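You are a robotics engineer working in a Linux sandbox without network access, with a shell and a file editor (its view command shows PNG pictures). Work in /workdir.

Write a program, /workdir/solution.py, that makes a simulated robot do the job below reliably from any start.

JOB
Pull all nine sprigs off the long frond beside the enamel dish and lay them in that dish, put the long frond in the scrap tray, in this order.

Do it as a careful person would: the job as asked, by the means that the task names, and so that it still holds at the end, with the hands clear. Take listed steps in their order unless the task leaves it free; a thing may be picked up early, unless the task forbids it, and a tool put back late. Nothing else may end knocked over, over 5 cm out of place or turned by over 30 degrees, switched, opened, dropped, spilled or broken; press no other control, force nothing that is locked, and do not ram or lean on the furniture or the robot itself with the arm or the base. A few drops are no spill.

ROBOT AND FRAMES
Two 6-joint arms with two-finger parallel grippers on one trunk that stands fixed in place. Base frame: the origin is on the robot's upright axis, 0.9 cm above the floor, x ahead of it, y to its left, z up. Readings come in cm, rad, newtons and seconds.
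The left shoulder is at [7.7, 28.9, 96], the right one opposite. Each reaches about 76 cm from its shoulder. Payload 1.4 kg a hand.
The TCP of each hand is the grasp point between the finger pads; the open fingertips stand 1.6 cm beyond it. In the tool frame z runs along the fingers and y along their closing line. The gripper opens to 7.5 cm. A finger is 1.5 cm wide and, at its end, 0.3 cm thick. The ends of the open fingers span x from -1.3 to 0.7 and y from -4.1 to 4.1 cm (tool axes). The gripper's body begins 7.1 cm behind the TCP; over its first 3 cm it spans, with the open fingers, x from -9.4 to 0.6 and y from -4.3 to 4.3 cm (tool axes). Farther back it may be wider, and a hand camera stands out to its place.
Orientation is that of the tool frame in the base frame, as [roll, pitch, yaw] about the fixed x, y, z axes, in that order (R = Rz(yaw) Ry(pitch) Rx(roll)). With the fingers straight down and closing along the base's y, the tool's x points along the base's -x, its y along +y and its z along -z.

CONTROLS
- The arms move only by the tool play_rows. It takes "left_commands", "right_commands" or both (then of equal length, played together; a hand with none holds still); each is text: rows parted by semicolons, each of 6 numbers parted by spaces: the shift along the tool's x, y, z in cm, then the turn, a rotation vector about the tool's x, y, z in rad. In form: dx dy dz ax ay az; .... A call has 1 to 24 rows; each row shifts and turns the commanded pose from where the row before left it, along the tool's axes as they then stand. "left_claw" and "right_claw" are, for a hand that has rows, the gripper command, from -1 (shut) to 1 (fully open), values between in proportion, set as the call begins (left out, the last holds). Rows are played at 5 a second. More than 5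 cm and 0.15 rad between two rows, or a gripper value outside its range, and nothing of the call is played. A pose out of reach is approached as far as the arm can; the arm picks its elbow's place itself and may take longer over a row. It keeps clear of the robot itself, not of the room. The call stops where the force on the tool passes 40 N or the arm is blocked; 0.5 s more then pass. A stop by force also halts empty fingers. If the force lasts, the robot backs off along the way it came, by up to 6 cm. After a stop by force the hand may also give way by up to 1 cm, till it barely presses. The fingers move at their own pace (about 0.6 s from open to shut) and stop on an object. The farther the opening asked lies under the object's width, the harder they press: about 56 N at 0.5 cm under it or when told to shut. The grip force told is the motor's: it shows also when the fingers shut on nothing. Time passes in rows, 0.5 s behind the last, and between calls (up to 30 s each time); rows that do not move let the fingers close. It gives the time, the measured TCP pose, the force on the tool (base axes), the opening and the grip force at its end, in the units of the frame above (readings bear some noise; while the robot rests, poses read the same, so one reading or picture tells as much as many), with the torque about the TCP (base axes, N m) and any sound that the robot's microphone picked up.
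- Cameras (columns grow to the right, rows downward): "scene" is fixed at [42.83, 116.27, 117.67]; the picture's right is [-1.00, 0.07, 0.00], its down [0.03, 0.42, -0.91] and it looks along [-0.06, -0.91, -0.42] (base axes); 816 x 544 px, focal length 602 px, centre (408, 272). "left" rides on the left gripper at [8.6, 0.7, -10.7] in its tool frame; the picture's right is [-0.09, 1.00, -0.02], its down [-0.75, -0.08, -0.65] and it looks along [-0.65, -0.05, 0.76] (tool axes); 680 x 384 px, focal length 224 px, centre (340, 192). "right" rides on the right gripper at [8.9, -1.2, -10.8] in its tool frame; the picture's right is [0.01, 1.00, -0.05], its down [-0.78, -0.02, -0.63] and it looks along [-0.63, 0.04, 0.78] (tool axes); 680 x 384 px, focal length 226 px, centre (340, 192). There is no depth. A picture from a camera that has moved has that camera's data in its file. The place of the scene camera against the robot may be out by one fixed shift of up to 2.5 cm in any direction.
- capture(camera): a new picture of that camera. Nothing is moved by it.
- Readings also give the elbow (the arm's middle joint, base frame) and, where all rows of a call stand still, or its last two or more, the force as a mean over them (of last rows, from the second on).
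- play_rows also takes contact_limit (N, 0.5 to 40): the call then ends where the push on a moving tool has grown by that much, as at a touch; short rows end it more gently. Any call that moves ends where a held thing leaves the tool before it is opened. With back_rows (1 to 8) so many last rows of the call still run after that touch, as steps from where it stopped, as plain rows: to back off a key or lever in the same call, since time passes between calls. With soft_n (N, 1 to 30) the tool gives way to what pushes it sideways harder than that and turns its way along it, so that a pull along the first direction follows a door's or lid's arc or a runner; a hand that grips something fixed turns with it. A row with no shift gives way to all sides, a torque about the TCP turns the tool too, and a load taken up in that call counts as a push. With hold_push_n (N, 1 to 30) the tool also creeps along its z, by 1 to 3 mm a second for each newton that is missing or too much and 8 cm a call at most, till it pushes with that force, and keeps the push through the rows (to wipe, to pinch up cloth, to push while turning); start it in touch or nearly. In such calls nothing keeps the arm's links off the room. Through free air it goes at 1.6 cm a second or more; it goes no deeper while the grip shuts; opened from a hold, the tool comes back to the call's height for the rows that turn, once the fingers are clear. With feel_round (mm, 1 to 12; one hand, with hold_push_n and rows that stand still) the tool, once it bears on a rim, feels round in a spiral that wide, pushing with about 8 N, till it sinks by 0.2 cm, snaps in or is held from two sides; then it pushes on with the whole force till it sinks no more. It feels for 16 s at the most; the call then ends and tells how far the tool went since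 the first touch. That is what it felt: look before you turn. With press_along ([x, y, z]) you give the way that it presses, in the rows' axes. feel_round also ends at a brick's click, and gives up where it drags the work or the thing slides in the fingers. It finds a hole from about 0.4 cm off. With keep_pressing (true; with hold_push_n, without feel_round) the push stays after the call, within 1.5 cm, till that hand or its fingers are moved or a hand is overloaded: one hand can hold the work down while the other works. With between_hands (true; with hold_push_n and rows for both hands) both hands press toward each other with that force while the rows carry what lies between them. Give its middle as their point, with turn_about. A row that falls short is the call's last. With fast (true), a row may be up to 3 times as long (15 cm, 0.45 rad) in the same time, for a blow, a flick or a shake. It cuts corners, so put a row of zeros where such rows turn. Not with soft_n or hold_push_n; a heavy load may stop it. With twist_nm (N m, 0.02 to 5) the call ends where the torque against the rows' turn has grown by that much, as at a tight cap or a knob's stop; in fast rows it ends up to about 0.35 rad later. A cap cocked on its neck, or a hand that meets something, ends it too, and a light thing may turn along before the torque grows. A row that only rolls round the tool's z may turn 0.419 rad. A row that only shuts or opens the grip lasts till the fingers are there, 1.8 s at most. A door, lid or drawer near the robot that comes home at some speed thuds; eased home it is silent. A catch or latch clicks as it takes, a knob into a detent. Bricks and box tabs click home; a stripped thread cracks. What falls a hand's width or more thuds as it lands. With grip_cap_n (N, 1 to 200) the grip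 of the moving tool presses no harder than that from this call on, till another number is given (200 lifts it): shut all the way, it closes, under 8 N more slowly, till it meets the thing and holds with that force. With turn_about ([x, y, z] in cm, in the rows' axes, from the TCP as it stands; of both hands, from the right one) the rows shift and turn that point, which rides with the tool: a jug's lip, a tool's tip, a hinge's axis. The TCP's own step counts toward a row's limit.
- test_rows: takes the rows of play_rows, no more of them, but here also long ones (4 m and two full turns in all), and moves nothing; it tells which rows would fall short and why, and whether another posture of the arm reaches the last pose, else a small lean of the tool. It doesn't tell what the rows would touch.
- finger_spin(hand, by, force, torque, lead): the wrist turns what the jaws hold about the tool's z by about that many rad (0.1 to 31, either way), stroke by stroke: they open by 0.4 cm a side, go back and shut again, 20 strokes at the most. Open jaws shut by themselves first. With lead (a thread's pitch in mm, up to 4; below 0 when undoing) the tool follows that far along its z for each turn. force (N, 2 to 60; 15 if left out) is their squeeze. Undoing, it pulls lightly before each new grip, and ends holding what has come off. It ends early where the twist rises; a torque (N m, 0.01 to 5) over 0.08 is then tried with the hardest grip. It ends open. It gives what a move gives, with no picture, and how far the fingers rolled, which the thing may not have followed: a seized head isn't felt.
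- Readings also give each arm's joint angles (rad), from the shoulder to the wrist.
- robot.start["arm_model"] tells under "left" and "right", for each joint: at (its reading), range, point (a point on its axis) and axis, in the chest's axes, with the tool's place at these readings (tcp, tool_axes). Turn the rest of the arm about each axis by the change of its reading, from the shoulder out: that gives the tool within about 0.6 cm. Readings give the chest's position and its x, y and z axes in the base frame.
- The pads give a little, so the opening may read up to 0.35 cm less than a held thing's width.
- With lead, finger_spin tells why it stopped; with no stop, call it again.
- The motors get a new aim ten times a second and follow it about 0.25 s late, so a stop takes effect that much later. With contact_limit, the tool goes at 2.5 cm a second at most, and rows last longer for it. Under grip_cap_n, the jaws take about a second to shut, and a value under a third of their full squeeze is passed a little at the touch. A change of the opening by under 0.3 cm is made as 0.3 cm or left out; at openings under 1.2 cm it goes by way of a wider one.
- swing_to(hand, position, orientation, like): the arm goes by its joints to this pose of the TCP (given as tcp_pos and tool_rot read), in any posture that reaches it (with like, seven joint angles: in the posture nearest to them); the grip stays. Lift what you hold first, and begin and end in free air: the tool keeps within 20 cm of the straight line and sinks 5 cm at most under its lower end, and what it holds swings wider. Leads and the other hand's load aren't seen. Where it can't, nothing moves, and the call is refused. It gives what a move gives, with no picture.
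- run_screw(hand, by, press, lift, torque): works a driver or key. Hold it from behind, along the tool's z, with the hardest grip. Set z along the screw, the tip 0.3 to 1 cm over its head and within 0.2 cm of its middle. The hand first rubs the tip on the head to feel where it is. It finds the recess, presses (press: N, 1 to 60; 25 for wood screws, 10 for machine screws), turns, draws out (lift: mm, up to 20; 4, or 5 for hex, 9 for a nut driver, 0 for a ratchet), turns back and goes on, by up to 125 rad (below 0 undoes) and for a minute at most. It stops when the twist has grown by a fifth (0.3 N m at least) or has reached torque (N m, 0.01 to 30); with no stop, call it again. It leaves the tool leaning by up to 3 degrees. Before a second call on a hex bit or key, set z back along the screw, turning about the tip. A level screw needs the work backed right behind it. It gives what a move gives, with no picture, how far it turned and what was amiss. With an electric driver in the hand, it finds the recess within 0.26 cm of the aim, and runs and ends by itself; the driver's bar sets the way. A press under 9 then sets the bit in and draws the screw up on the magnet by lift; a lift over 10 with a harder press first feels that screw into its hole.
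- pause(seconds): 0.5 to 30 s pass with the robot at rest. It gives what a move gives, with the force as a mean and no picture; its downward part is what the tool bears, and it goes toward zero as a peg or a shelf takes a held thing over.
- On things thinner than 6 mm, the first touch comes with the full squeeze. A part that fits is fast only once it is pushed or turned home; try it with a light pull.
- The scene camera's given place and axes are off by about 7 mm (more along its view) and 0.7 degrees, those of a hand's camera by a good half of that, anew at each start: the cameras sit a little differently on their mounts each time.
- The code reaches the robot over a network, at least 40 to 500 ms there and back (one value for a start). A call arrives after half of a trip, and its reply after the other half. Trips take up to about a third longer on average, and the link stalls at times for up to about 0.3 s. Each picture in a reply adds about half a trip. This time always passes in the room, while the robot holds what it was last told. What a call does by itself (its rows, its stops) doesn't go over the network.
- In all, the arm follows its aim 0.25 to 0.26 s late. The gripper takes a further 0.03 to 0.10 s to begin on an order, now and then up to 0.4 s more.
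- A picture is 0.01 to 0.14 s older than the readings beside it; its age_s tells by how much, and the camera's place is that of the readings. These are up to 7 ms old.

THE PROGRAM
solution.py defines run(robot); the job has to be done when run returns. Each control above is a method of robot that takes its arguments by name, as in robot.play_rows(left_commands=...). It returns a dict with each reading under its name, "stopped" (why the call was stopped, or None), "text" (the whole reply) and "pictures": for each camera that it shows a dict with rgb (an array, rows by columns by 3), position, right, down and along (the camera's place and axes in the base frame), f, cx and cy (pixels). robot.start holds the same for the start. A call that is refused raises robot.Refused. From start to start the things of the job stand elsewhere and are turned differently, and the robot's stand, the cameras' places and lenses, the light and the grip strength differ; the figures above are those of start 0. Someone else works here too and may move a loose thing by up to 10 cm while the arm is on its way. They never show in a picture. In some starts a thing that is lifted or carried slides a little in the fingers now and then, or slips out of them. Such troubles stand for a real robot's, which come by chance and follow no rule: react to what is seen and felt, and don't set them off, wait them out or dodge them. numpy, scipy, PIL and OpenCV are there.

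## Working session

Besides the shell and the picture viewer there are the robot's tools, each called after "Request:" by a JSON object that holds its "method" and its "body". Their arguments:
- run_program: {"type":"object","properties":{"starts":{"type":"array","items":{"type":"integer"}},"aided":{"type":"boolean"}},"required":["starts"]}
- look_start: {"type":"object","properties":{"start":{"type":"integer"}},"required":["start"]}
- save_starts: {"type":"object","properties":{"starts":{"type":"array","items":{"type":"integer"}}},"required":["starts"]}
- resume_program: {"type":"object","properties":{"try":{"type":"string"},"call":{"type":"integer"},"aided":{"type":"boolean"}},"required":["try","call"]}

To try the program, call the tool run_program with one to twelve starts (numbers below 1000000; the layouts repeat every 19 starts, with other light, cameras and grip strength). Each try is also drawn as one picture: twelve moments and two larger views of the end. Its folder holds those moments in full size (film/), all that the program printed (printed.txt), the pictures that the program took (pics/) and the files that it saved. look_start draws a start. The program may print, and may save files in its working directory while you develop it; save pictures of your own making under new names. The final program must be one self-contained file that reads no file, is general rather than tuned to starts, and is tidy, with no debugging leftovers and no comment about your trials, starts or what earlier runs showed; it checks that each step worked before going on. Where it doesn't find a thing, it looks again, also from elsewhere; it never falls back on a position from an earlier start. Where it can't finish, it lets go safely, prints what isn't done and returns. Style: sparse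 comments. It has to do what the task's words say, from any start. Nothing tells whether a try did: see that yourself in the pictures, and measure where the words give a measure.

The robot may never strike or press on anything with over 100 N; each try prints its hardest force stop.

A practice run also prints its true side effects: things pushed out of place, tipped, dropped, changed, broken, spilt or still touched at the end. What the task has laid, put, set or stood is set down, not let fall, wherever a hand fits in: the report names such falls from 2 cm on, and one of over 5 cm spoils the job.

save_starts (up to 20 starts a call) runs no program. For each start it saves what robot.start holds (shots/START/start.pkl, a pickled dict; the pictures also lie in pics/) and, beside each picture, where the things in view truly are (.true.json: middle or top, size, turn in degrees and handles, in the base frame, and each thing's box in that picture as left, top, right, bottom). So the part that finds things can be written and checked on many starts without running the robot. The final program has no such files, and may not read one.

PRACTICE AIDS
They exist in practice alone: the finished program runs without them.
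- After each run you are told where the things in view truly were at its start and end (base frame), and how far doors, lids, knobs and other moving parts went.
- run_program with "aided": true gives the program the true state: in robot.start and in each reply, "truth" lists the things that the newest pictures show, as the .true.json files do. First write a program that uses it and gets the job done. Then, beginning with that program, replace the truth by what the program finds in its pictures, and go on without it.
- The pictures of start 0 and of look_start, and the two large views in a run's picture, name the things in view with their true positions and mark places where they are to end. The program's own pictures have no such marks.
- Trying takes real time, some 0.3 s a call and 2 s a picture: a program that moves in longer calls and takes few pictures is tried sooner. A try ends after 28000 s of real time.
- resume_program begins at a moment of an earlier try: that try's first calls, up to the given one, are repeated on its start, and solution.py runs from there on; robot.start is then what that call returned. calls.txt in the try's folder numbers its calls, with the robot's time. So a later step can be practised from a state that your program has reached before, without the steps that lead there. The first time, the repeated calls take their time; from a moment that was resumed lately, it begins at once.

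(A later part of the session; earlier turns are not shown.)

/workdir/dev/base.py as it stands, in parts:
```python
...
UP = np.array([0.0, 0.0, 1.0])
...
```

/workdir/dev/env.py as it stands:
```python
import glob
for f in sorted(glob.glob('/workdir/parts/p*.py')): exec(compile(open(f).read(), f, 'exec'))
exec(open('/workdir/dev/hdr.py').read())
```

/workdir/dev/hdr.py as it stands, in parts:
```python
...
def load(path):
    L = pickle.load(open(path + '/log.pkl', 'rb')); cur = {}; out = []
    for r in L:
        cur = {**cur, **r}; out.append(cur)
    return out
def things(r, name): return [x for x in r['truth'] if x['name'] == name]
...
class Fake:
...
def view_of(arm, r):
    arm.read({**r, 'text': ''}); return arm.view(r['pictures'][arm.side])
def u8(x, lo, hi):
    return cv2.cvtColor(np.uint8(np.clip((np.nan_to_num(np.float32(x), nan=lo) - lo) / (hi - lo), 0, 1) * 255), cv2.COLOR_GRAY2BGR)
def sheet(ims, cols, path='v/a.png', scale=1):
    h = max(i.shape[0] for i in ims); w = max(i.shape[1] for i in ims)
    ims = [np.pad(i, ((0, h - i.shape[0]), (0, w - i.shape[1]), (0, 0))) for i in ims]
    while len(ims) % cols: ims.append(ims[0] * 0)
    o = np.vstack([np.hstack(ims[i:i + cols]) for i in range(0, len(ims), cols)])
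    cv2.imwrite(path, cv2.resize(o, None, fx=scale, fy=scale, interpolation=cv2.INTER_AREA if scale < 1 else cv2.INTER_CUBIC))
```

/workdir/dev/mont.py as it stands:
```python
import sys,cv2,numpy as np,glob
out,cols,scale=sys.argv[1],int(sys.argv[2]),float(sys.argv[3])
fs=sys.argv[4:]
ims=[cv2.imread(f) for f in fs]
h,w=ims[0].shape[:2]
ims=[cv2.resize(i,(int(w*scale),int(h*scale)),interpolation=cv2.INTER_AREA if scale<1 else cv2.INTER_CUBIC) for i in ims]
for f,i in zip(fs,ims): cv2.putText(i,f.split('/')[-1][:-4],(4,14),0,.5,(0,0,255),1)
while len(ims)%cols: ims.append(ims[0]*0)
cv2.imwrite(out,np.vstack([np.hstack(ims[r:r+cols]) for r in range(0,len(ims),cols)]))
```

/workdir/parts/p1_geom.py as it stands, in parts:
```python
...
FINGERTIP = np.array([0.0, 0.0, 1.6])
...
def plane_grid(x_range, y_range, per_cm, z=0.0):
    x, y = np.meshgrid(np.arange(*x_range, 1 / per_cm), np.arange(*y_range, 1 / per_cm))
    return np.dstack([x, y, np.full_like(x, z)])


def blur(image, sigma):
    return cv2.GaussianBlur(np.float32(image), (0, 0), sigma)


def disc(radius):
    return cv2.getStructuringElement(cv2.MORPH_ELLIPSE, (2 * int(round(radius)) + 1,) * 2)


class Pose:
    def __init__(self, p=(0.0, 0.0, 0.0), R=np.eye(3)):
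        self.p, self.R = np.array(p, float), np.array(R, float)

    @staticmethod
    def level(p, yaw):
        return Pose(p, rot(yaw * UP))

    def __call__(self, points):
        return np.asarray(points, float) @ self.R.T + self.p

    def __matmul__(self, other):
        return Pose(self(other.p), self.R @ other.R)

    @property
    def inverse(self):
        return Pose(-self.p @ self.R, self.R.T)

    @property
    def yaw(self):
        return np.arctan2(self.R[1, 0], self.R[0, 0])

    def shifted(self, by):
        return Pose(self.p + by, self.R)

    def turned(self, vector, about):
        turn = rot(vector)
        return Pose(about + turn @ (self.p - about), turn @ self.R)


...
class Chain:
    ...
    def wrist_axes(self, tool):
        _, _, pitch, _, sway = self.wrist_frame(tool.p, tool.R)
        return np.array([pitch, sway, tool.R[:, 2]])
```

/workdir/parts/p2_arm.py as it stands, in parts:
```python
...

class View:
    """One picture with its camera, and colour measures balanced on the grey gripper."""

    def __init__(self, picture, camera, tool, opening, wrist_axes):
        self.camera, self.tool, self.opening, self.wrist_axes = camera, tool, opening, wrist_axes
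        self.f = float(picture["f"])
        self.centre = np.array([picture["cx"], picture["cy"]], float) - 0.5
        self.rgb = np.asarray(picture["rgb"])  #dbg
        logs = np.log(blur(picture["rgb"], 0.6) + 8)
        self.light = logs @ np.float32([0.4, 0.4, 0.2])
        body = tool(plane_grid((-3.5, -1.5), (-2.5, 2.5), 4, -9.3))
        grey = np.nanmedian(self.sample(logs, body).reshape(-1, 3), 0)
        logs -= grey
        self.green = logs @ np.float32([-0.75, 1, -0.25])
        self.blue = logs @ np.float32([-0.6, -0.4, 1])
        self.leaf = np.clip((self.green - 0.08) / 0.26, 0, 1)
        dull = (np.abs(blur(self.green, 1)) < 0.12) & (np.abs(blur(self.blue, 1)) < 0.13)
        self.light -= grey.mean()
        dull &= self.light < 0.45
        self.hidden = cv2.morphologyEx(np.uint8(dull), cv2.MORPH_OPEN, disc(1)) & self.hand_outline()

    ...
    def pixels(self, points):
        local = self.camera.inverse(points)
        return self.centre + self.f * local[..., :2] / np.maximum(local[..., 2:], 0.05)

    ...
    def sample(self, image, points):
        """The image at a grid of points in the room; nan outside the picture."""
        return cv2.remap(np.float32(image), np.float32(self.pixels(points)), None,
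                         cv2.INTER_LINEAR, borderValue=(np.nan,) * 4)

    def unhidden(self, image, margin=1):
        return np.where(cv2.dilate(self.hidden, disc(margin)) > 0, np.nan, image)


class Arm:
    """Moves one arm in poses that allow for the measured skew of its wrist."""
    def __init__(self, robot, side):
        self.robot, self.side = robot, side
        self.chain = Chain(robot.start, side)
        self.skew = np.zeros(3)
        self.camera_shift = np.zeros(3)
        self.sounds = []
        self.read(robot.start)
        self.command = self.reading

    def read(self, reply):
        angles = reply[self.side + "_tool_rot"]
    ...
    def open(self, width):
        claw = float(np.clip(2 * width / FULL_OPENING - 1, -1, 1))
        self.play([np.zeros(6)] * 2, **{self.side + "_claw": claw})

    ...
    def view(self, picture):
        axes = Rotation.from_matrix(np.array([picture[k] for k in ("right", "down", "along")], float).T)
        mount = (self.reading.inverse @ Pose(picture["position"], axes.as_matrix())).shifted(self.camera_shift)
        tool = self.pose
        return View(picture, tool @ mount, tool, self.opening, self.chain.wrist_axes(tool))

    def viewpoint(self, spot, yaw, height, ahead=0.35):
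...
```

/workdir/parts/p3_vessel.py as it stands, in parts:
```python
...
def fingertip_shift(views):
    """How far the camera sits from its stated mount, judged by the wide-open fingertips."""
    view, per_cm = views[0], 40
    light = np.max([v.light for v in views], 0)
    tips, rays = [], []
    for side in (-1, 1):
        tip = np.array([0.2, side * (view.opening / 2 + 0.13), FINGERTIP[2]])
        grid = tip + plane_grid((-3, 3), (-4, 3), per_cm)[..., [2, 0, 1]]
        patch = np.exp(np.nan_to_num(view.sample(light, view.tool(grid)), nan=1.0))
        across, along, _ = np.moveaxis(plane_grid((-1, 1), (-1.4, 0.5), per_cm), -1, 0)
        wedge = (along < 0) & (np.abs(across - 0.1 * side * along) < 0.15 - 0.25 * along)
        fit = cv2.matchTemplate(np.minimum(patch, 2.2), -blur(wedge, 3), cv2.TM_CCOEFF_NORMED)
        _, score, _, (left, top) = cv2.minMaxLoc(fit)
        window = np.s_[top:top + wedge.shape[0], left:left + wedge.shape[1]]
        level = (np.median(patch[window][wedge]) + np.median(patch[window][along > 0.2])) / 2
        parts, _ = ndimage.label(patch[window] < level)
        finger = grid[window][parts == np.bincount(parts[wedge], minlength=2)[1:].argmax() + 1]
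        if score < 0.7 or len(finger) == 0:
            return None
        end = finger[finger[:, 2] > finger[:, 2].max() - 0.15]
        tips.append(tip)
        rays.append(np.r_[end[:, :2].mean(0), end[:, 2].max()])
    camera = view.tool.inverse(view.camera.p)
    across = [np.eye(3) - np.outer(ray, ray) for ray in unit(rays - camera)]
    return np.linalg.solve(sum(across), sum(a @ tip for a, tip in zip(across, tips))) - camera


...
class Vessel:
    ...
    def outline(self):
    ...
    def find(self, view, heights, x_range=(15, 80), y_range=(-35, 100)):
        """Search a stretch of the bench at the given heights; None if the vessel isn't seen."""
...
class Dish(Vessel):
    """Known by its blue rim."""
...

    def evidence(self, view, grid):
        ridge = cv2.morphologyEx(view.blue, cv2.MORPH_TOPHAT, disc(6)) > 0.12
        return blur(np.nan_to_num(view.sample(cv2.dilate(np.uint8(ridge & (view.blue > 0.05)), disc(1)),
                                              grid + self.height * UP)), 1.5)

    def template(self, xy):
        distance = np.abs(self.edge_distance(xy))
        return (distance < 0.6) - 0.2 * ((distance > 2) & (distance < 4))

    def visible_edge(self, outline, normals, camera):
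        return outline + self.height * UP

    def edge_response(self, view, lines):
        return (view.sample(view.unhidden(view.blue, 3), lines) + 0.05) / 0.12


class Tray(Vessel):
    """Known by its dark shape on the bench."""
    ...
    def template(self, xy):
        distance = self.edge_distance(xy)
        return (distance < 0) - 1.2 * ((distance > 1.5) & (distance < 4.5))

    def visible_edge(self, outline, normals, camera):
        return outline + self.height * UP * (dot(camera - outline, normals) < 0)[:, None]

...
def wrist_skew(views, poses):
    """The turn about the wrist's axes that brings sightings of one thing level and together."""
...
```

```bash
cd /workdir && cat dev/exp_lib.py dev/e4.py dev/e5.py; ls runs/007_start4 runs/007_start4/pics | head -60; python3 --version
```

```text
LOG = []
def pose(r, s):
    return np.array(r[s + "_tcp_pos"], float), Rot.from_euler("xyz", r[s + "_tool_rot"]).as_matrix()

class X:
    def __init__(self, robot):
        self.robot = robot
        self.r = robot.start
        self.cmd = {s: pose(self.r, s) for s in ("left", "right")}
    def rows(self, s, p, R, step=3.0):
        p0, R0 = self.cmd[s]
        w = rotvec(R0.T @ R)
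        n = int(max(1, np.ceil(np.linalg.norm(p - p0) / step), np.ceil(np.linalg.norm(w) / 0.13)))
        out = []
        for i in range(n):
            Ri = R0 @ rot(w * i / n)
            out.append(np.r_[Ri.T @ (p - p0) / n, w / n])
        return out
    def go(self, s, p=None, R=None, step=3.0, claw=None, hold=0, tag='', **kw):
        p = self.cmd[s][0] if p is None else np.array(p, float)
        R = self.cmd[s][1] if R is None else R
        rows = self.rows(s, p, R, step) + [np.zeros(6)] * hold
        if claw is not None: kw[s + "_claw"] = claw
        for i in range(0, len(rows), 24):
            kw[s + "_commands"] = "; ".join(" ".join(f"{v:.4f}" for v in r) for r in rows[i:i+24])
            self.r = r = self.robot.play_rows(**kw)
        self.cmd[s] = (p, R)
        mp, mR = pose(r, s)
        r['cmd'] = (s, p, R); r['tag'] = 'move'; LOG.append(r)
        if tag: print(tag, s, 't', r['t'], 'cmd', p.round(2), 'err', (mp - p).round(2), 'rot', np.degrees(rotvec(mR @ R.T)).round(1), 'F', r[s + '_contact_force'], 'w', r[s + '_gripper_width'], r[s + '_gripper_force'], (r['stopped'] or '')[:90], [l for l in r['text'].split('\n') if not l.startswith(('left','right','chest','t:','stopped'))])
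        if r['stopped']:
            self.cmd[s] = (mp, mR)
        return r
    def snap(self, cam, tag=''):
        r = self.robot.capture(camera=cam)
        r['tag'] = tag
        LOG.append(r)
        self.r = r
        return r
def save():
    pickle.dump(LOG, open('log.pkl', 'wb'))
def things(r, name):
    t = r['truth']
    t = t['things'] if isinstance(t, dict) else t
    return [x for x in t if x['name'] == name]

def frond(r):
    f = things(r, 'long frond')[0]
    c = np.array(f['centre']); a = np.radians(f['yaw']); u = np.array([np.cos(a), np.sin(a), 0])
    return c - 16.5*u, a, u, np.cross(UP, u)
LAST = {}
def show(r):
    out = []
    for t in r['truth']:
        k = tuple(t['size'])
        if 'centre' in t:
            v = np.r_[t['centre'], t['yaw']/10, t['tilt']/10]
            if k in LAST and np.abs(v - LAST[k]).max() > 0.15: out.append((k[:2], t['centre'], t['yaw'], t['tilt']))
            LAST[k] = v
    print('   MOVED', len(out), out[-3:])
def load(path):
    L = pickle.load(open(path + '/log.pkl', 'rb')); cur = {}; out = []
    for r in L:
        cur = {**cur, **r}; out.append(cur)
    return out
def run(robot):
    x = X(robot)
    r = robot.start
    r['tag'] = 'start'
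    LOG.append(r)
    ch = {s: Chain(r, s) for s in ('left', 'right')}
    def view(s, spot, yaw, h, ahead):
        e = np.array([np.cos(yaw), np.sin(yaw), 0])
        base = ch[s].points[0]
        tw = np.arctan2(spot[1] - base[1], spot[0] - base[0])
        for lean in np.arange(0, 0.9, 0.05):
            R = tool_axes(yaw, lean, tw)
            ray = R @ np.array([-np.sin(ahead), 0, np.cos(ahead)])
            cam = spot - ray * h / -ray[2]
            p = cam - R @ np.array([8.8, 0, -10.8])
            if ch[s].solve(p, R, margin=0.08) is not None:
                return p, R
    try:
        b, a, u, v = frond(r)
        for i, (s, dy, h) in enumerate([(20, 0, 32), (4, .2, 21), (14, .1, 21), (24, -.1, 21), (34, -.2, 21), (41, -.5, 21)]):
            p, R = view('right', b + s*u, a - np.pi/2 + dy, h, 0.47 if i else 0.35)
            x.go('right', p, R, claw=-0.95)
            b, a, u, v = frond(x.snap('right', 'survey' if i else 'over'))
        g = b + 2.5*u
        for lean in np.arange(0, 0.8, 0.05):
            R = rot(lean*u*-1) @ tool_axes(a, 0.4, a)
            if ch['right'].solve(g + [0,0,5], R) is not None:
                x.go('right', g + [0,0,9], R, claw=0)
                x.go('right', g + [0,0,4.5], R)
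                x.snap('right', 'butt')
                break
        else: print('butt unreachable')
        d = things(r, 'enamel dish')[0]; c = np.array(d['centre'])
        for yaw, lean in [(-0.5, 0.3), (-1.57, 0.3), (-2.3, 0.1), (0.5, 0.3)]:
            R = tool_axes(yaw, lean, yaw); p = c + [-3, 0, 6]
            if ch['left'].solve(p, R) is None: continue
            x.go('left', p + [0,0,3], R, claw=1)
            x.go('left', p, R, step=1)
            x.snap('left', 'dish')
            if yaw == -0.5:
                for dp in [(0.5,0,0),(0.5,0,0),(0,0.5,0),(0,0.5,0),(-0.5,0,0),(-0.5,0,0),(0,-0.5,0),(0,-0.5,0),(0,0,.5),(0,0,.5),(0,0,-.5),(0,0,-.5)]:
                    x.go('left', x.cmd['left'][0] + dp)
                x.go('left', p + [2,2,-2]); x.go('left', p); x.snap('left', 'dish')
        t = things(r, 'scrap tray')[0]; c = np.array(t['top'])
        p, R = view('left', c, np.radians(t['yaw']) - np.pi/2, 30, 0.35)
        x.go('left', p, R); x.snap('left', 'tray')
    finally:
        save()
def run(robot):
    x = X(robot)
    r = robot.start
    r['tag'] = 'start'
    LOG.append(r)
    ch = Chain(r, 'right')
    out = open('ev.txt', 'w')
    def ev(*a): print(x.r.get('t'), *a, file=out, flush=True)
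    def rel(r):
        f = things(r, 'long frond')[0]; p, R = pose(r, 'right')
        return R.T @ (np.array(f['centre']) - p)
    try:
        z0 = things(r, 'long frond')[0]['foot_top_z'][0]
        for cyc, cap in enumerate((20, 45, 10)):
            for k in range(3):
                b, a, u, v = frond(x.r)
                g = b + 2.3*u; g[2] = z0
                for lean in np.arange(0.55, -0.5, -0.05):
                    R = tool_axes(a - np.pi, lean, a)
                    p = g - 1.6*R[:, 2] + [0, 0, 0.5*abs(np.sin(lean))]
                    if ch.solve(p + [0,0,5], R) is not None: break
                x.go('right', p + [0,0,8 - 2.5*k], R, claw=0)
                b2 = frond(x.r)[0]
                if np.linalg.norm(b2 - b) > .3: ev('nudged', k, (b2 - b).round(1), np.degrees(frond(x.r)[1] - a))
            x.go('right', p + [0,0,-.8], R, step=0.5)
            x.go('right', hold=5, claw=-1, grip_cap_n=cap)
            ev('grip', round(lean, 2), x.r['right_gripper_width'], x.r['right_gripper_force'], 'z', round(x.r['right_tcp_pos'][2] - p[2], 2))
            last = rel(x.r)
            for k in range(40 if cyc == 0 else 14):
                r = x.go('right', p + [0,0,4.5] + (k//2 % 2)*2*u, step=1.5, hold=10)
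                now = rel(r)
                extra = [l for l in r['text'].split('\n') if not l.startswith(('left','right','chest','t:'))]
                if np.linalg.norm(now - last) > 0.35 or extra:
                    ev('  k', k, (R @ (now - last)).round(1), r['right_gripper_width'], things(r, 'long frond')[0]['tilt'], extra); last = now
                if r['right_gripper_width'] < 0.1: break
            x.go('right', p + [0,0,3], R)
            if r['right_gripper_width'] > 0.1: x.go('right', p + [0,0,-.2], R, step=.5)
            x.go('right', hold=3, claw=0)
            x.go('right', p + [0,0,8], R)
        for n in ('enamel dish', 'scrap tray'):
            A, B = things(robot.start, n)[0], things(x.r, n)[0]
            if A != B: ev(n, A.get('centre', A.get('top')), B.get('centre', B.get('top')))
    finally:
        save()
runs/007_start4:
calls.txt
film
film.png
log.pkl
pics
printed.txt
solution.py

runs/007_start4/pics:
000_left.json
000_left.png
000_right.json
000_right.png
000_scene.json
000_scene.png
002_right.json
002_right.png
005_right.json
005_right.png
007_right.json
007_right.png
009_right.json
009_right.png
012_right.json
012_right.png
014_right.json
014_right.png
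018_left.json
018_left.png
035_left.json
035_left.png
039_left.json
039_left.png
042_left.json
042_left.png
046_left.json
046_left.png
049_left.json
049_left.png
Python 3.13.15
```

View /workdir/start0/pics/000_scene.png

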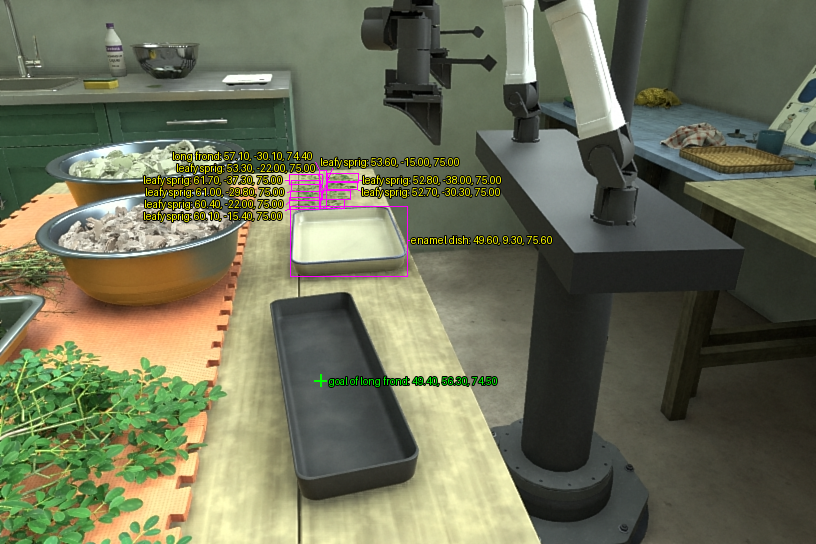

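```bash
cd /workdir && python3 dev/mont.py v/a.png 2 1 runs/007_start4/pics/{002_right,009_right,018_left,049_left}.png
```

```text
(no output)
```

View /workdir/v/a.png

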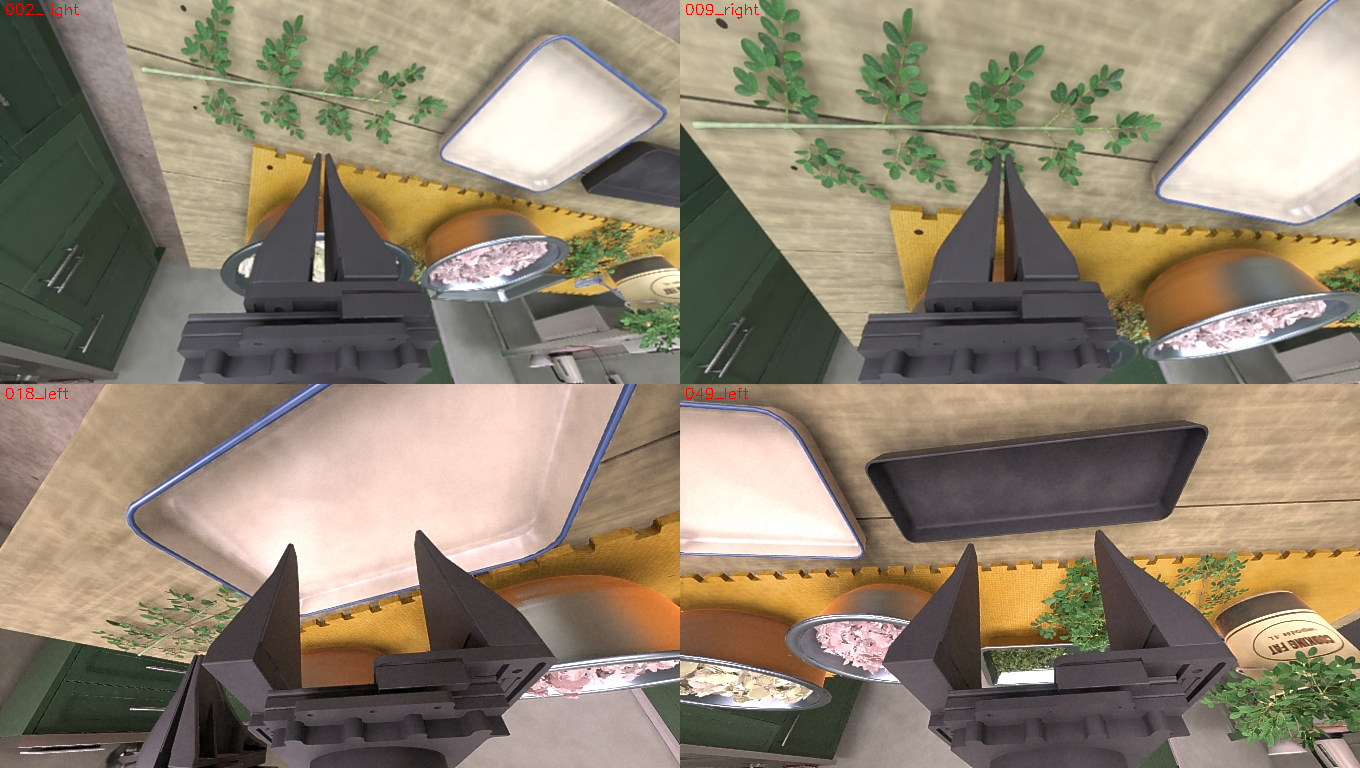

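```bash
cd /workdir && cat > dev/t4.py <<'E'
exec(open('dev/env.py').read())
ims=[]
for n in (4,5,6,11,13):
    L=load(f'runs/007_start{n}');a=Arm(Fake(L[0]),'left')
    R=[r for r in L if r['tag'] in('dish','tray')]
    V=[view_of(a,r) for r in R]
    print([v.opening for v in V])
    for light in (V[0].light, V[-1].light, np.max([v.light for v in V],0)):
        view=V[0]
        for side in (-1,1):
            tip = np.array([0.5, side * (view.opening / 2 + 0.13), FINGERTIP[2]])
            grid = tip + plane_grid((-2, 2), (-3, 2), 40)[..., [2, 0, 1]]
            im=u8(view.sample(light, view.tool(grid)),-.7,1.5); cv2.circle(im,(80,120),2,(0,0,255));ims.append(im)
sheet(ims,6)
E
python3 dev/t4.py
```

```text
[7.52, 7.52, 7.52, 7.52, 7.52, 7.52]
[7.5, 7.5, 7.5, 7.5, 7.5, 7.5]
[7.5, 7.5, 7.5, 7.5, 7.5, 7.5]
[7.49, 7.49, 7.49, 7.49, 7.49]
[7.5, 7.5, 7.5, 7.5, 7.5, 7.5]/workdir/parts/p2_arm.py:14: RuntimeWarning: All-NaN slice encountered
  grey = np.nanmedian(self.sample(logs, body).reshape(-1, 3), 0)
```

View /workdir/v/a.png

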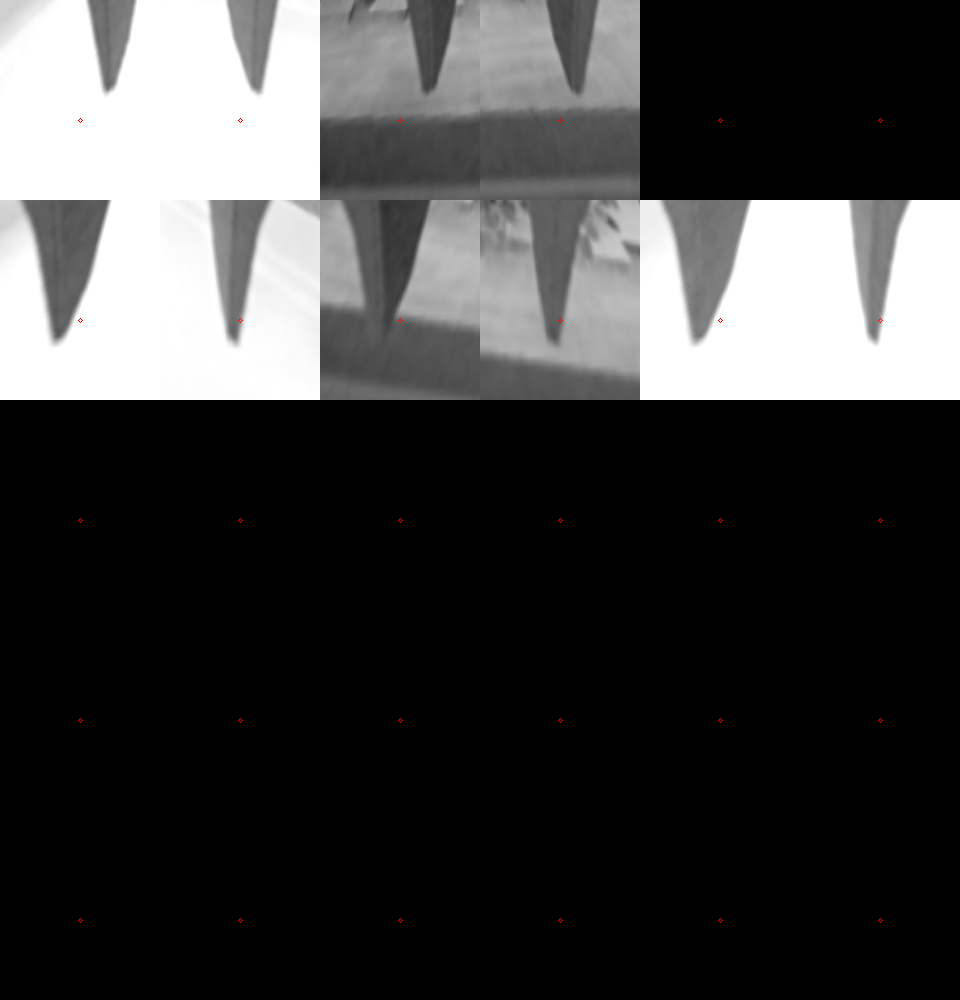

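```bash
cd /workdir && cat > dev/t4.py <<'E'
exec(open('dev/env.py').read())
for n in (4,6):
    L=load(f'runs/007_start{n}');a=Arm(Fake(L[0]),'left')
    R=[r for r in L if r['tag'] in('start','dish','tray')]
    for r in R:
        v=view_of(a,r);m=v.tool.inverse@v.camera
        body = v.tool(plane_grid((-3.5, -1.5), (-2.5, 2.5), 4, -9.3))
        px=v.pixels(body).reshape(-1,2)
        print(n,r['tag'],m.p,m.R[:,2],px.min(0),px.max(0),np.isfinite(v.light).all())
E
python3 dev/t4.py
```

```text
4 start [  7.99   0.26 -10.72] [-0.67 -0.06  0.74] [288.03 382.43] [434.97 397.04] True
4 dish [  8.03   0.34 -10.78] [-0.67 -0.06  0.74] [285.8 379.9] [430.98 395.12] True
4 dish [  8.03   0.26 -10.72] [-0.67 -0.06  0.74] [288.86 382.93] [435.48 397.72] True
4 dish [  8.05   0.31 -10.75] [-0.67 -0.06  0.74] [287.78 381.29] [433.42 396.71] True
4 dish [  8.06   0.22 -10.73] [-0.66 -0.06  0.75] [289.72 383.17] [435.96 398.08] False
4 dish [  8.02   0.24 -10.75] [-0.67 -0.06  0.74] [289.11 381.3 ] [435.25 395.77] True
4 tray [  8.     0.21 -10.78] [-0.67 -0.06  0.74] [290.14 378.78] [435.89 394.09] True
6 start [  8.43   0.47 -10.38] [-0.63 -0.06  0.78] [271.09 397.25] [408.07 409.7 ] False
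6 dish [  8.43   0.44 -10.41] [-0.63 -0.06  0.78] [272.13 396.97] [408.96 409.41] False
6 dish [  8.46   0.45 -10.4 ] [-0.63 -0.06  0.78] [271.88 397.51] [408.61 410.35] False
6 dish [  8.4    0.47 -10.44] [-0.63 -0.06  0.78] [270.93 395.68] [407.66 408.59] False
6 dish [  8.43   0.46 -10.4 ] [-0.63 -0.06  0.78] [271.3 396.9] [408.24 410.16] False
6 dish [  8.45   0.42 -10.43] [-0.63 -0.06  0.77] [273.11 394.81] [408.94 407.25] False
6 tray [  8.4    0.43 -10.43] [-0.63 -0.06  0.77] [272.45 394.82] [409.   407.16] False/workdir/parts/p2_arm.py:14: RuntimeWarning: All-NaN slice encountered
  grey = np.nanmedian(self.sample(logs, body).reshape(-1, 3), 0)
```

```bash
cd /workdir && python3 - <<'E'
import re
s=open('parts/p2_arm.py').read()
s=s.replace("""        body = tool(plane_grid((-3.5, -1.5), (-2.5, 2.5), 4, -9.3))
""","""        body = tool(plane_grid((-8.6, -7.4), (-2.5, 2.5), 4, 0.3)[..., ::-1])
""")
s=s.replace("""        self.read(robot.start)
        self.command = self.reading
""","""        self.read(robot.start)
        self.command = self.reading
        self.mount = self.reading.inverse @ stated_camera(robot.start["pictures"][side])
""")
s=s.replace("""        axes = Rotation.from_matrix(np.array([picture[k] for k in ("right", "down", "along")], float).T)
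        mount = (self.reading.inverse @ Pose(picture["position"], axes.as_matrix())).shifted(self.camera_shift)
        tool = self.pose
        return View(picture, tool @ mount, tool, self.opening, self.chain.wrist_axes(tool))
""","""        self.reading = stated_camera(picture) @ self.mount.inverse
        tool = self.pose
        camera = tool @ self.mount.shifted(self.camera_shift)
        return View(picture, camera, tool, self.opening, self.chain.wrist_axes(tool))
""")
s=s.replace("""class View:
""","""def stated_camera(picture):
    axes = np.array([picture[name] for name in ("right", "down", "along")], float).T
    return Pose(picture["position"], Rotation.from_matrix(axes).as_matrix())


class View:
""")
open('parts/p2_arm.py','w').write(s)
s=open('parts/p1_geom.py').read()
s=s.replace("""class Pose:
""","""def softened(residuals, scale):
    return residuals / np.sqrt(1 + (residuals / scale) ** 2)


class Pose:
""")
open('parts/p1_geom.py','w').write(s)
E
cat > dev/t4.py <<'E'
exec(open('dev/env.py').read())
ims=[]
for n in (4,5,6,11,13):
    L=load(f'runs/007_start{n}');a=Arm(Fake(L[0]),'left')
    R=[r for r in L if r['tag'] in('dish','tray')]
    V=[view_of(a,r) for r in R]
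    if n==4: print({k:v for k,v in R[0]['pictures']['left'].items() if k!='rgb'})
    print([fingertip_shift([v]) for v in V], fingertip_shift(V))
    for light in (V[0].light, V[-1].light, np.max([v.light for v in V],0)):
        view=V[0]
        for side in (-1,1):
            tip = np.array([0.5, side * (view.opening / 2 + 0.13), FINGERTIP[2]])
            grid = tip + plane_grid((-2, 2), (-3, 2), 40)[..., [2, 0, 1]]
            im=u8(view.sample(light, view.tool(grid)),-.7,2); cv2.circle(im,(80,120),2,(0,0,255));ims.append(im)
sheet(ims,6,scale=.8)
E
python3 dev/t4.py
```

```text
{'position': array([40.54,  8.27, 90.25]), 'right': array([0.56, 0.83, 0.06]), 'down': array([ 0.39, -0.33,  0.86]), 'along': array([ 0.73, -0.46, -0.51]), 'f': 234.1, 'cx': 340.0, 'cy': 192.0, 'age_s': 0.119}
[array([-0.  , -0.44,  0.2 ]), array([ 0.  , -0.44,  0.19]), array([-0.01, -0.44,  0.2 ]), array([ 0.01, -0.44,  0.17]), array([-0.01, -0.44,  0.18]), array([-0.01, -0.43,  0.19])] [-0.   -0.44  0.2 ]
[array([-0.71,  0.29,  0.09]), array([-0.72,  0.29,  0.1 ]), array([-1.43,  0.49,  1.14]), array([-0.7 ,  0.29,  0.07]), array([-0.72,  0.29,  0.1 ]), None] [-0.71  0.29  0.1 ]
[array([-0.15,  0.29,  0.47]), array([-0.15,  0.29,  0.47]), array([-0.83,  0.52,  1.25]), array([-0.14,  0.29,  0.46]), array([-0.15,  0.29,  0.47]), array([-0.16,  0.29,  0.44])] [-0.14  0.29  0.46]
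[array([-0.29,  0.24,  0.51]), array([-0.29,  0.24,  0.51]), array([-0.3 ,  0.24,  0.49]), array([-0.3 ,  0.24,  0.52]), array([-0.31,  0.24,  0.46])] [-0.3   0.24  0.52]
[array([-0.23,  0.49, -0.21]), array([-0.23,  0.48, -0.21]), array([-0.97,  0.69,  0.82]), array([-0.24,  0.49, -0.23]), array([-0.23,  0.49, -0.22]), array([-0.2 ,  0.46, -0.07])] [-0.23  0.49 -0.22]
```

View /workdir/v/a.png

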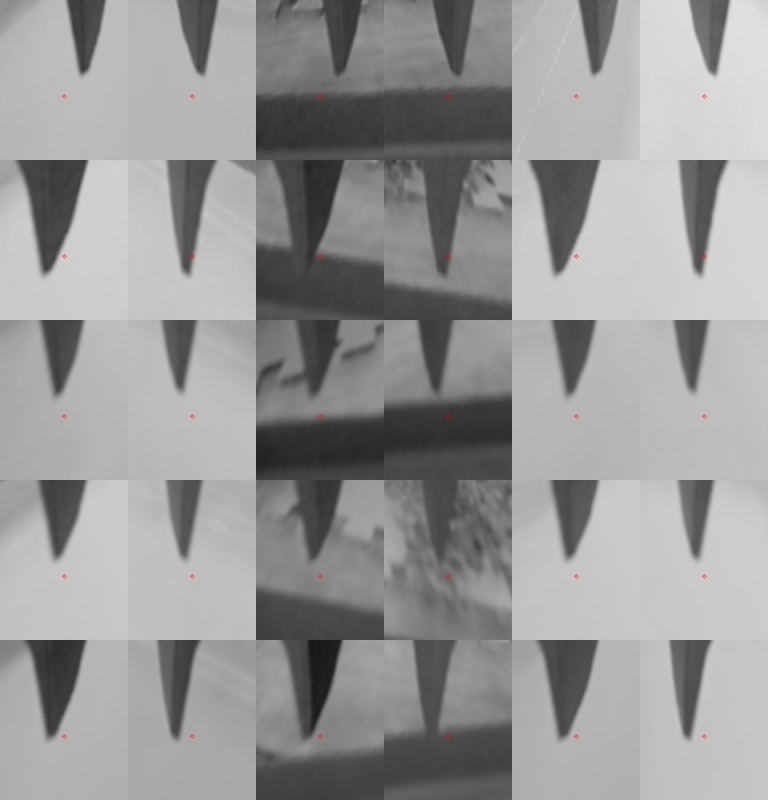

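```bash
cd /workdir && sed -i 's/tip = np.array(\[0.2, side/tip = np.array([0.5, side/' parts/p3_vessel.py && cat > dev/t3.py <<'E'
exec(open('dev/env.py').read())
ims=[]
for n in (4,5,6,11,13):
    L=load(f'runs/007_start{n}');a=Arm(Fake(L[0]),'left');D=Dish();T=Tray()
    R=[r for r in L if r['tag'] in('dish','tray')]
    a.camera_shift=fingertip_shift([view_of(a,r) for r in R]);print(n,'  shift',a.camera_shift)
    V=[view_of(a,r) for r in [L[0]]+R];t0=time.time();P=[]
    for v in V:
        P.append(D.find(v,(71,73,75,77,79)))
        if P[-1]: print('   ',P[-1].p,np.degrees(P[-1].yaw).round(1),np.degrees(P[-1].R[:2,2]),*D.last[:3])
        else: print('    None',getattr(D,'last',[0])[:3])
    a.skew,dish,ok=wrist_skew([v for v,p in zip(V,P) if p],[p for p in P if p])
    t=things(L[0],'enamel dish')[0];print('  dish err',dish.p-t['centre']+[0,0,1.5],(np.degrees(dish.yaw)-t['yaw']).round(1),'t',round(time.time()-t0,1))
    v=view_of(a,R[-1]);p=T.find(v,[dish.p[2]]);t=things(R[-1],'scrap tray')[-1]
    if p: print('  tray err',p.p-t['centre']+[0,0,1.8],(np.degrees(p.yaw)-t['yaw']).round(1),np.degrees(p.R[:2,2]),*T.last[:3],t['size'])
    for O,v,p in((T,v,p),(D,V[1],P[1])):
        im=v.rgb[...,::-1].copy();o,nr=O.outline()
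        if p:
            for q in v.pixels(p(O.visible_edge(o,nr,p.inverse(v.camera.p)))): cv2.circle(im,tuple(np.int32(np.round(q))),0,(0,0,255))
        ims.append(im[:260])
sheet(ims[:4],2,scale=1.1)
E
python3 dev/t3.py
```

```text
4   shift [ 0.3  -0.44  0.19]
    [53.7   1.42 76.07] 81.5 [-2.7  1.6] 60 90 0.08
    None (np.int64(74), np.int64(126), np.float64(0.29))
    None (np.int64(73), np.int64(126), np.float64(0.29))
    None (np.int64(51), np.int64(101), np.float64(0.22))
    [53.35  1.76 75.33] 81.5 [-3.15  0.84] 71 71 0.2
    None (np.int64(66), np.int64(108), np.float64(0.28))
    [53.11  4.63 74.35] 80.3 [-0.21 -0.99] 76 76 0.14
   skew [ 2.4  -0.87 -1.76] misses 4.09
  dish err [ 0.16 -0.11  0.63] 0.8 t 3.6
  tray err [ 1.04  0.7  -0.57] 0.9 [10.25 -0.16] 114 133 0.42 [38.0, 12.0, 3.5]
5   shift [-0.41  0.29  0.08]
    None (np.int64(73), np.int64(120), np.float64(0.11))
    None (np.int64(68), np.int64(113), np.float64(0.27))
    None (np.int64(73), np.int64(113), np.float64(0.28))
    None (np.int64(70), np.int64(112), np.float64(0.26))
    None (np.int64(70), np.int64(115), np.float64(0.15))
    None (np.int64(56), np.int64(121), np.float64(0.24))
    [52.66 13.79 73.22] 100.6 [-1.35  1.68] 68 76 0.14
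   skew [0.24 2.05 0.43] misses 0.45
  dish err [ 3.09 -1.91 -4.  ] -0.4 t 2.5
  tray err [ 2.42  3.2  -2.58] 0.4 [ 0.35 -0.44] 115 130 0.22 [38.0, 12.0, 3.5]
6   shift [0.15 0.29 0.47]
    [36.85 17.74 74.49] 99.6 [-4.37  0.28] 114 133 0.15
    None (np.int64(51), np.int64(115), np.float64(0.18))
    None (np.int64(58), np.int64(116), np.float64(0.16))
    [35.64 18.23 74.69] 100.0 [-3.32  0.06] 74 74 0.22
    [35.55 18.   74.69] 99.7 [-2.96  0.52] 77 77 0.24
    None (np.int64(72), np.int64(123), np.float64(0.35))
    None (np.int64(51), np.int64(138), np.float64(0.26))
   skew [ 3.4  -1.36  0.39] misses 1.11
  dish err [-0.1  -0.63  0.32] -0.7 t 2.6
  tray err [-0.2   1.88 -0.68] -0.4 [8.34 1.72] 116 134 0.37 [38.0, 12.0, 3.5]
11   shift [0.01 0.24 0.5 ]
    [51.86 29.61 75.42] 93.3 [-1.29 -0.47] 78 119 0.12
    [51.67 29.6  75.16] 93.5 [-1.13 -0.28] 95 102 0.18
    [51.65 29.41 75.2 ] 93.3 [-1.11 -0.41] 99 101 0.2
    [51.43 29.51 75.11] 93.0 [-0.27 -0.32] 71 71 0.09
    [51.79 29.66 75.17] 93.4 [-1.55 -0.96] 110 111 0.24
    [51.86 30.81 74.76] 93.4 [-0.43 -1.63] 95 109 0.12
   skew [ 1.16 -0.66  0.24] misses 2.41
  dish err [ 0.05 -0.02  0.11] -0.0 t 2.2
  tray err [ 1.08  0.18 -0.39] 0.6 [12.48 -0.17] 133 144 0.43 [38.0, 12.0, 3.5]
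13   shift [ 0.07  0.49 -0.22]
    [41.92 12.38 75.13] 93.6 [-0.74  1.64] 82 122 0.13
    [41.97 13.62 75.23] 93.3 [-1.88  0.94] 92 96 0.18
    [42.   13.64 75.33] 93.3 [-2.    0.91] 89 94 0.18
    [42.15 13.24 75.25] 93.4 [-2.42  2.21] 76 76 0.13
    [41.74 12.91 75.08] 93.4 [-1.31  2.57] 83 83 0.14
    [41.55 13.89 75.11] 93.7 [-0.88  0.8 ] 96 97 0.12
    [39.2  15.92 74.43] 93.4 [-1.75 -1.03] 78 99 0.11
   skew [ 2.31  0.92 -4.28] misses 5.75
  dish err [-0.11 -0.46  0.11] -0.2 t 2.4
  tray err [ 0.18  1.   -0.45] 0.1 [ 7.56 -1.08] 118 131 0.42 [38.0, 12.0, 3.5]
```

```bash
cd /workdir && cat > dev/t4.py <<'E'
exec(open('dev/env.py').read())
ims=[]
for n in (4,5,6,11,13):
    L=load(f'runs/007_start{n}');a=Arm(Fake(L[0]),'left');D=Dish();T=Tray()
    R=[r for r in L if r['tag'] in('dish','tray')]
    t=things(L[0],'enamel dish')[0];print(t)
    a.camera_shift=fingertip_shift([view_of(a,r) for r in R])
    v=view_of(a,L[0]);p=Pose.level(np.array(t['centre'])-[0,0,1.5],np.radians(t['yaw']))
    q=D.fit(v,p,.05,3);print(D.last[:3])
    im=v.rgb[...,::-1].copy()
    for e in D.last[3]: cv2.circle(im,tuple(np.int32(np.round(e))),1,(0,0,255))
    ims.append(im[:260,80:600])
sheet(ims[:4],2,scale=1.3)
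E
python3 dev/t4.py
```

```text
{'name': 'enamel dish', 'centre': [53.0, 3.0, 76.0], 'size': [29.0, 20.0, 3.0], 'yaw': 82.0, 'tilt': 0, 'foot_top_z': [74.5, 77.5]}
(np.int64(56), np.int64(90), np.float64(0.05))
{'name': 'enamel dish', 'centre': [49.0, 16.4, 77.3], 'size': [29.0, 20.0, 3.0], 'yaw': 101.0, 'tilt': 0, 'foot_top_z': [75.8, 78.8]}
(np.int64(71), np.int64(120), np.float64(0.1))
{'name': 'enamel dish', 'centre': [35.3, 18.7, 75.6], 'size': [29.0, 20.0, 3.0], 'yaw': 100.0, 'tilt': 0, 'foot_top_z': [74.1, 77.1]}
(np.int64(115), np.int64(133), np.float64(0.14))
{'name': 'enamel dish', 'centre': [51.4, 29.6, 76.5], 'size': [29.0, 20.0, 3.0], 'yaw': 93.0, 'tilt': 0, 'foot_top_z': [75.0, 78.0]}
(np.int64(78), np.int64(119), np.float64(0.12))
{'name': 'enamel dish', 'centre': [41.7, 14.6, 76.4], 'size': [29.0, 20.0, 3.0], 'yaw': 98.0, 'tilt': 0, 'foot_top_z': [74.9, 77.9]}
(np.int64(82), np.int64(122), np.float64(0.13))
```

View /workdir/v/a.png

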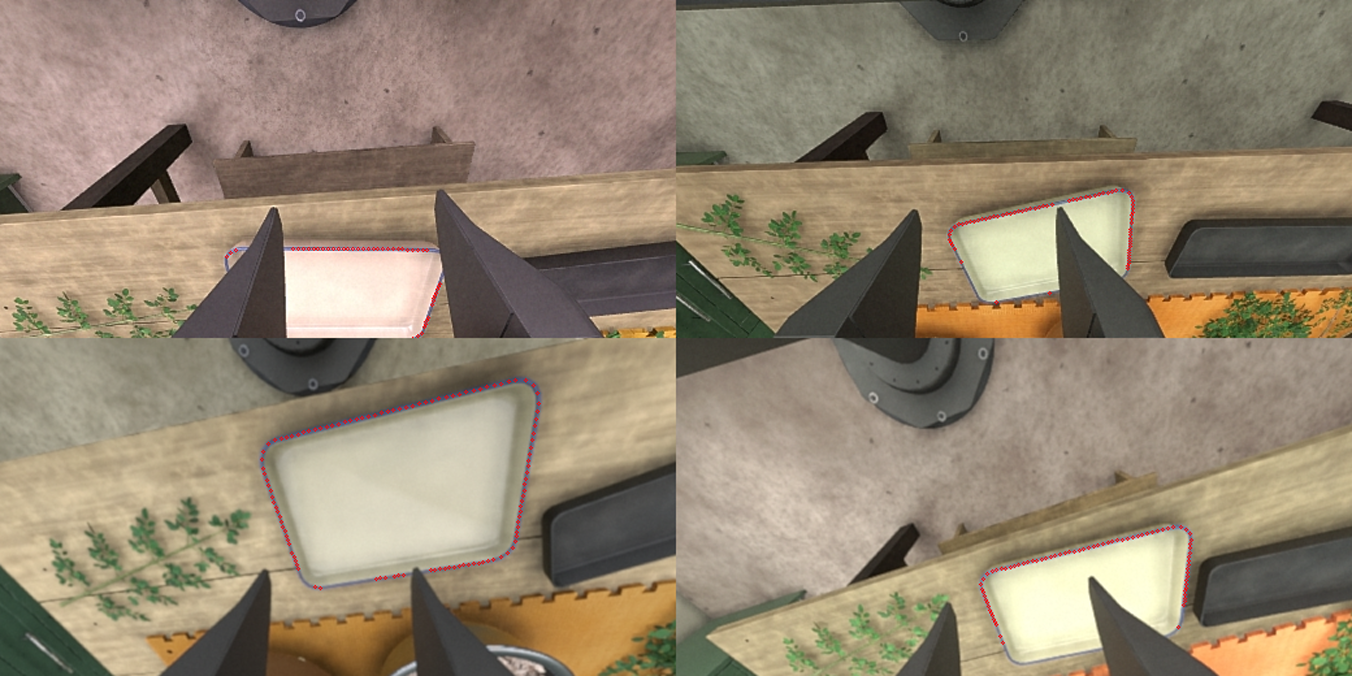

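```bash
cd /workdir && python3 - <<'E'
s=open('parts/p3_vessel.py').read()
old=s[s.index("    def evidence(self, view, grid):\n        ridge"):s.index("    def template(self, xy):\n        distance = np.abs")]
new='''    def rim(self, view):
        ridge = cv2.morphologyEx(view.blue, cv2.MORPH_TOPHAT, disc(9))
        return view.unhidden(np.minimum(ridge / 0.1, (view.blue + 0.2) / 0.1), 3)

    def evidence(self, view, grid):
        bold = cv2.dilate(np.uint8(self.rim(view) > 1.8), disc(1))
        return blur(np.nan_to_num(view.sample(bold, grid + self.height * UP)), 1.5)

'''
s=s.replace(old,new)
s=s.replace("return (view.sample(view.unhidden(view.blue, 3), lines) + 0.05) / 0.12","return view.sample(self.rim(view), lines)")
open('parts/p3_vessel.py','w').write(s)
E
python3 dev/t3.py
```

```text
4   shift [ 0.3  -0.44  0.19]
    [53.72  1.42 76.05] 81.5 [-2.74  1.57] 80 90 0.08
    None (np.int64(75), np.int64(127), np.float64(0.28))
    None (np.int64(73), np.int64(126), np.float64(0.27))
    None (np.int64(55), np.int64(96), np.float64(0.27))
    [53.35  1.77 75.33] 81.5 [-3.14  0.86] 71 71 0.21
    None (np.int64(66), np.int64(108), np.float64(0.27))
    [53.32  4.5  74.06] 80.9 [-0.92 -1.41] 77 77 0.14
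   skew [ 2.64 -1.01 -1.5 ] misses 3.75
  dish err [ 0.09 -0.21  0.51] 0.8 t 3.5
  tray err [ 0.97  0.59 -0.61] 0.6 [10.43 -0.07] 114 133 0.42 [38.0, 12.0, 3.5]
5   shift [-0.41  0.29  0.08]
    [48.13 15.   75.23] 102.0 [0.97 2.33] 113 120 0.13
    None (np.int64(72), np.int64(113), np.float64(0.26))
    None (np.int64(73), np.int64(113), np.float64(0.28))
    None (np.int64(70), np.int64(112), np.float64(0.26))
    None (np.int64(70), np.int64(115), np.float64(0.15))
    None (np.int64(56), np.int64(118), np.float64(0.25))
    [52.68 13.75 73.21] 100.5 [-1.33  1.78] 68 75 0.14
   skew [ 1.43 -0.31  5.13] misses 3.46
  dish err [-0.95 -3.17 -1.82] -4.8 t 2.9
  tray err [ 1.1  -0.31 -0.57] -4.2 [10.61 -0.78] 116 129 0.45 [38.0, 12.0, 3.5]
6   shift [0.15 0.29 0.47]
    [36.85 17.75 74.49] 99.6 [-4.4   0.38] 133 133 0.14
    None (np.int64(75), np.int64(124), np.float64(0.22))
    None (np.int64(75), np.int64(123), np.float64(0.23))
    [35.64 18.23 74.69] 100.0 [-3.31  0.07] 74 74 0.22
    [35.55 18.   74.69] 99.7 [-2.98  0.52] 77 77 0.24
    None (np.int64(71), np.int64(123), np.float64(0.23))
    None (np.int64(55), np.int64(136), np.float64(0.28))
   skew [ 3.44 -1.35  0.52] misses 1.11
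  dish err [-0.1  -0.63  0.32] -0.8 t 2.9
  tray err [-0.2   1.87 -0.68] -0.5 [8.37 1.72] 116 134 0.37 [38.0, 12.0, 3.5]
11   shift [0.01 0.24 0.5 ]
    [51.85 29.61 75.4 ] 93.3 [-1.1  -0.51] 114 119 0.13
    [51.66 29.59 75.16] 93.5 [-1.1  -0.32] 100 102 0.19
    [51.65 29.41 75.2 ] 93.2 [-1.13 -0.41] 99 101 0.2
    [51.43 29.5  75.11] 93.0 [-0.31 -0.34] 71 71 0.1
    [51.79 29.65 75.17] 93.4 [-1.55 -0.98] 110 111 0.23
    [51.87 30.79 74.74] 93.4 [-0.45 -1.61] 109 109 0.11
   skew [ 1.13 -0.67  0.24] misses 2.39
  dish err [ 0.05 -0.03  0.11] -0.0 t 2.3
  tray err [ 1.09  0.18 -0.39] 0.6 [12.46 -0.18] 133 144 0.43 [38.0, 12.0, 3.5]
13   shift [ 0.07  0.49 -0.22]
    [41.93 12.4  75.13] 93.5 [-0.88  1.96] 113 122 0.1
    [41.97 13.62 75.23] 93.3 [-1.89  0.95] 92 96 0.17
    [42.   13.64 75.33] 93.2 [-2.01  0.92] 89 94 0.18
    [42.16 13.25 75.25] 93.4 [-2.39  2.23] 76 76 0.12
    [41.73 12.92 75.08] 93.4 [-1.33  2.61] 83 83 0.14
    [41.55 13.89 75.11] 93.7 [-0.88  0.82] 96 97 0.11
    None (np.int64(62), np.int64(130), np.float64(0.56))
   skew [ 1.96  1.3  -4.28] misses 1.47
  dish err [-0.01 -0.71  0.17] -0.2 t 2.7
  tray err [ 0.19  1.18 -0.44] 0.2 [ 7.57 -1.61] 119 132 0.42 [38.0, 12.0, 3.5]
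```

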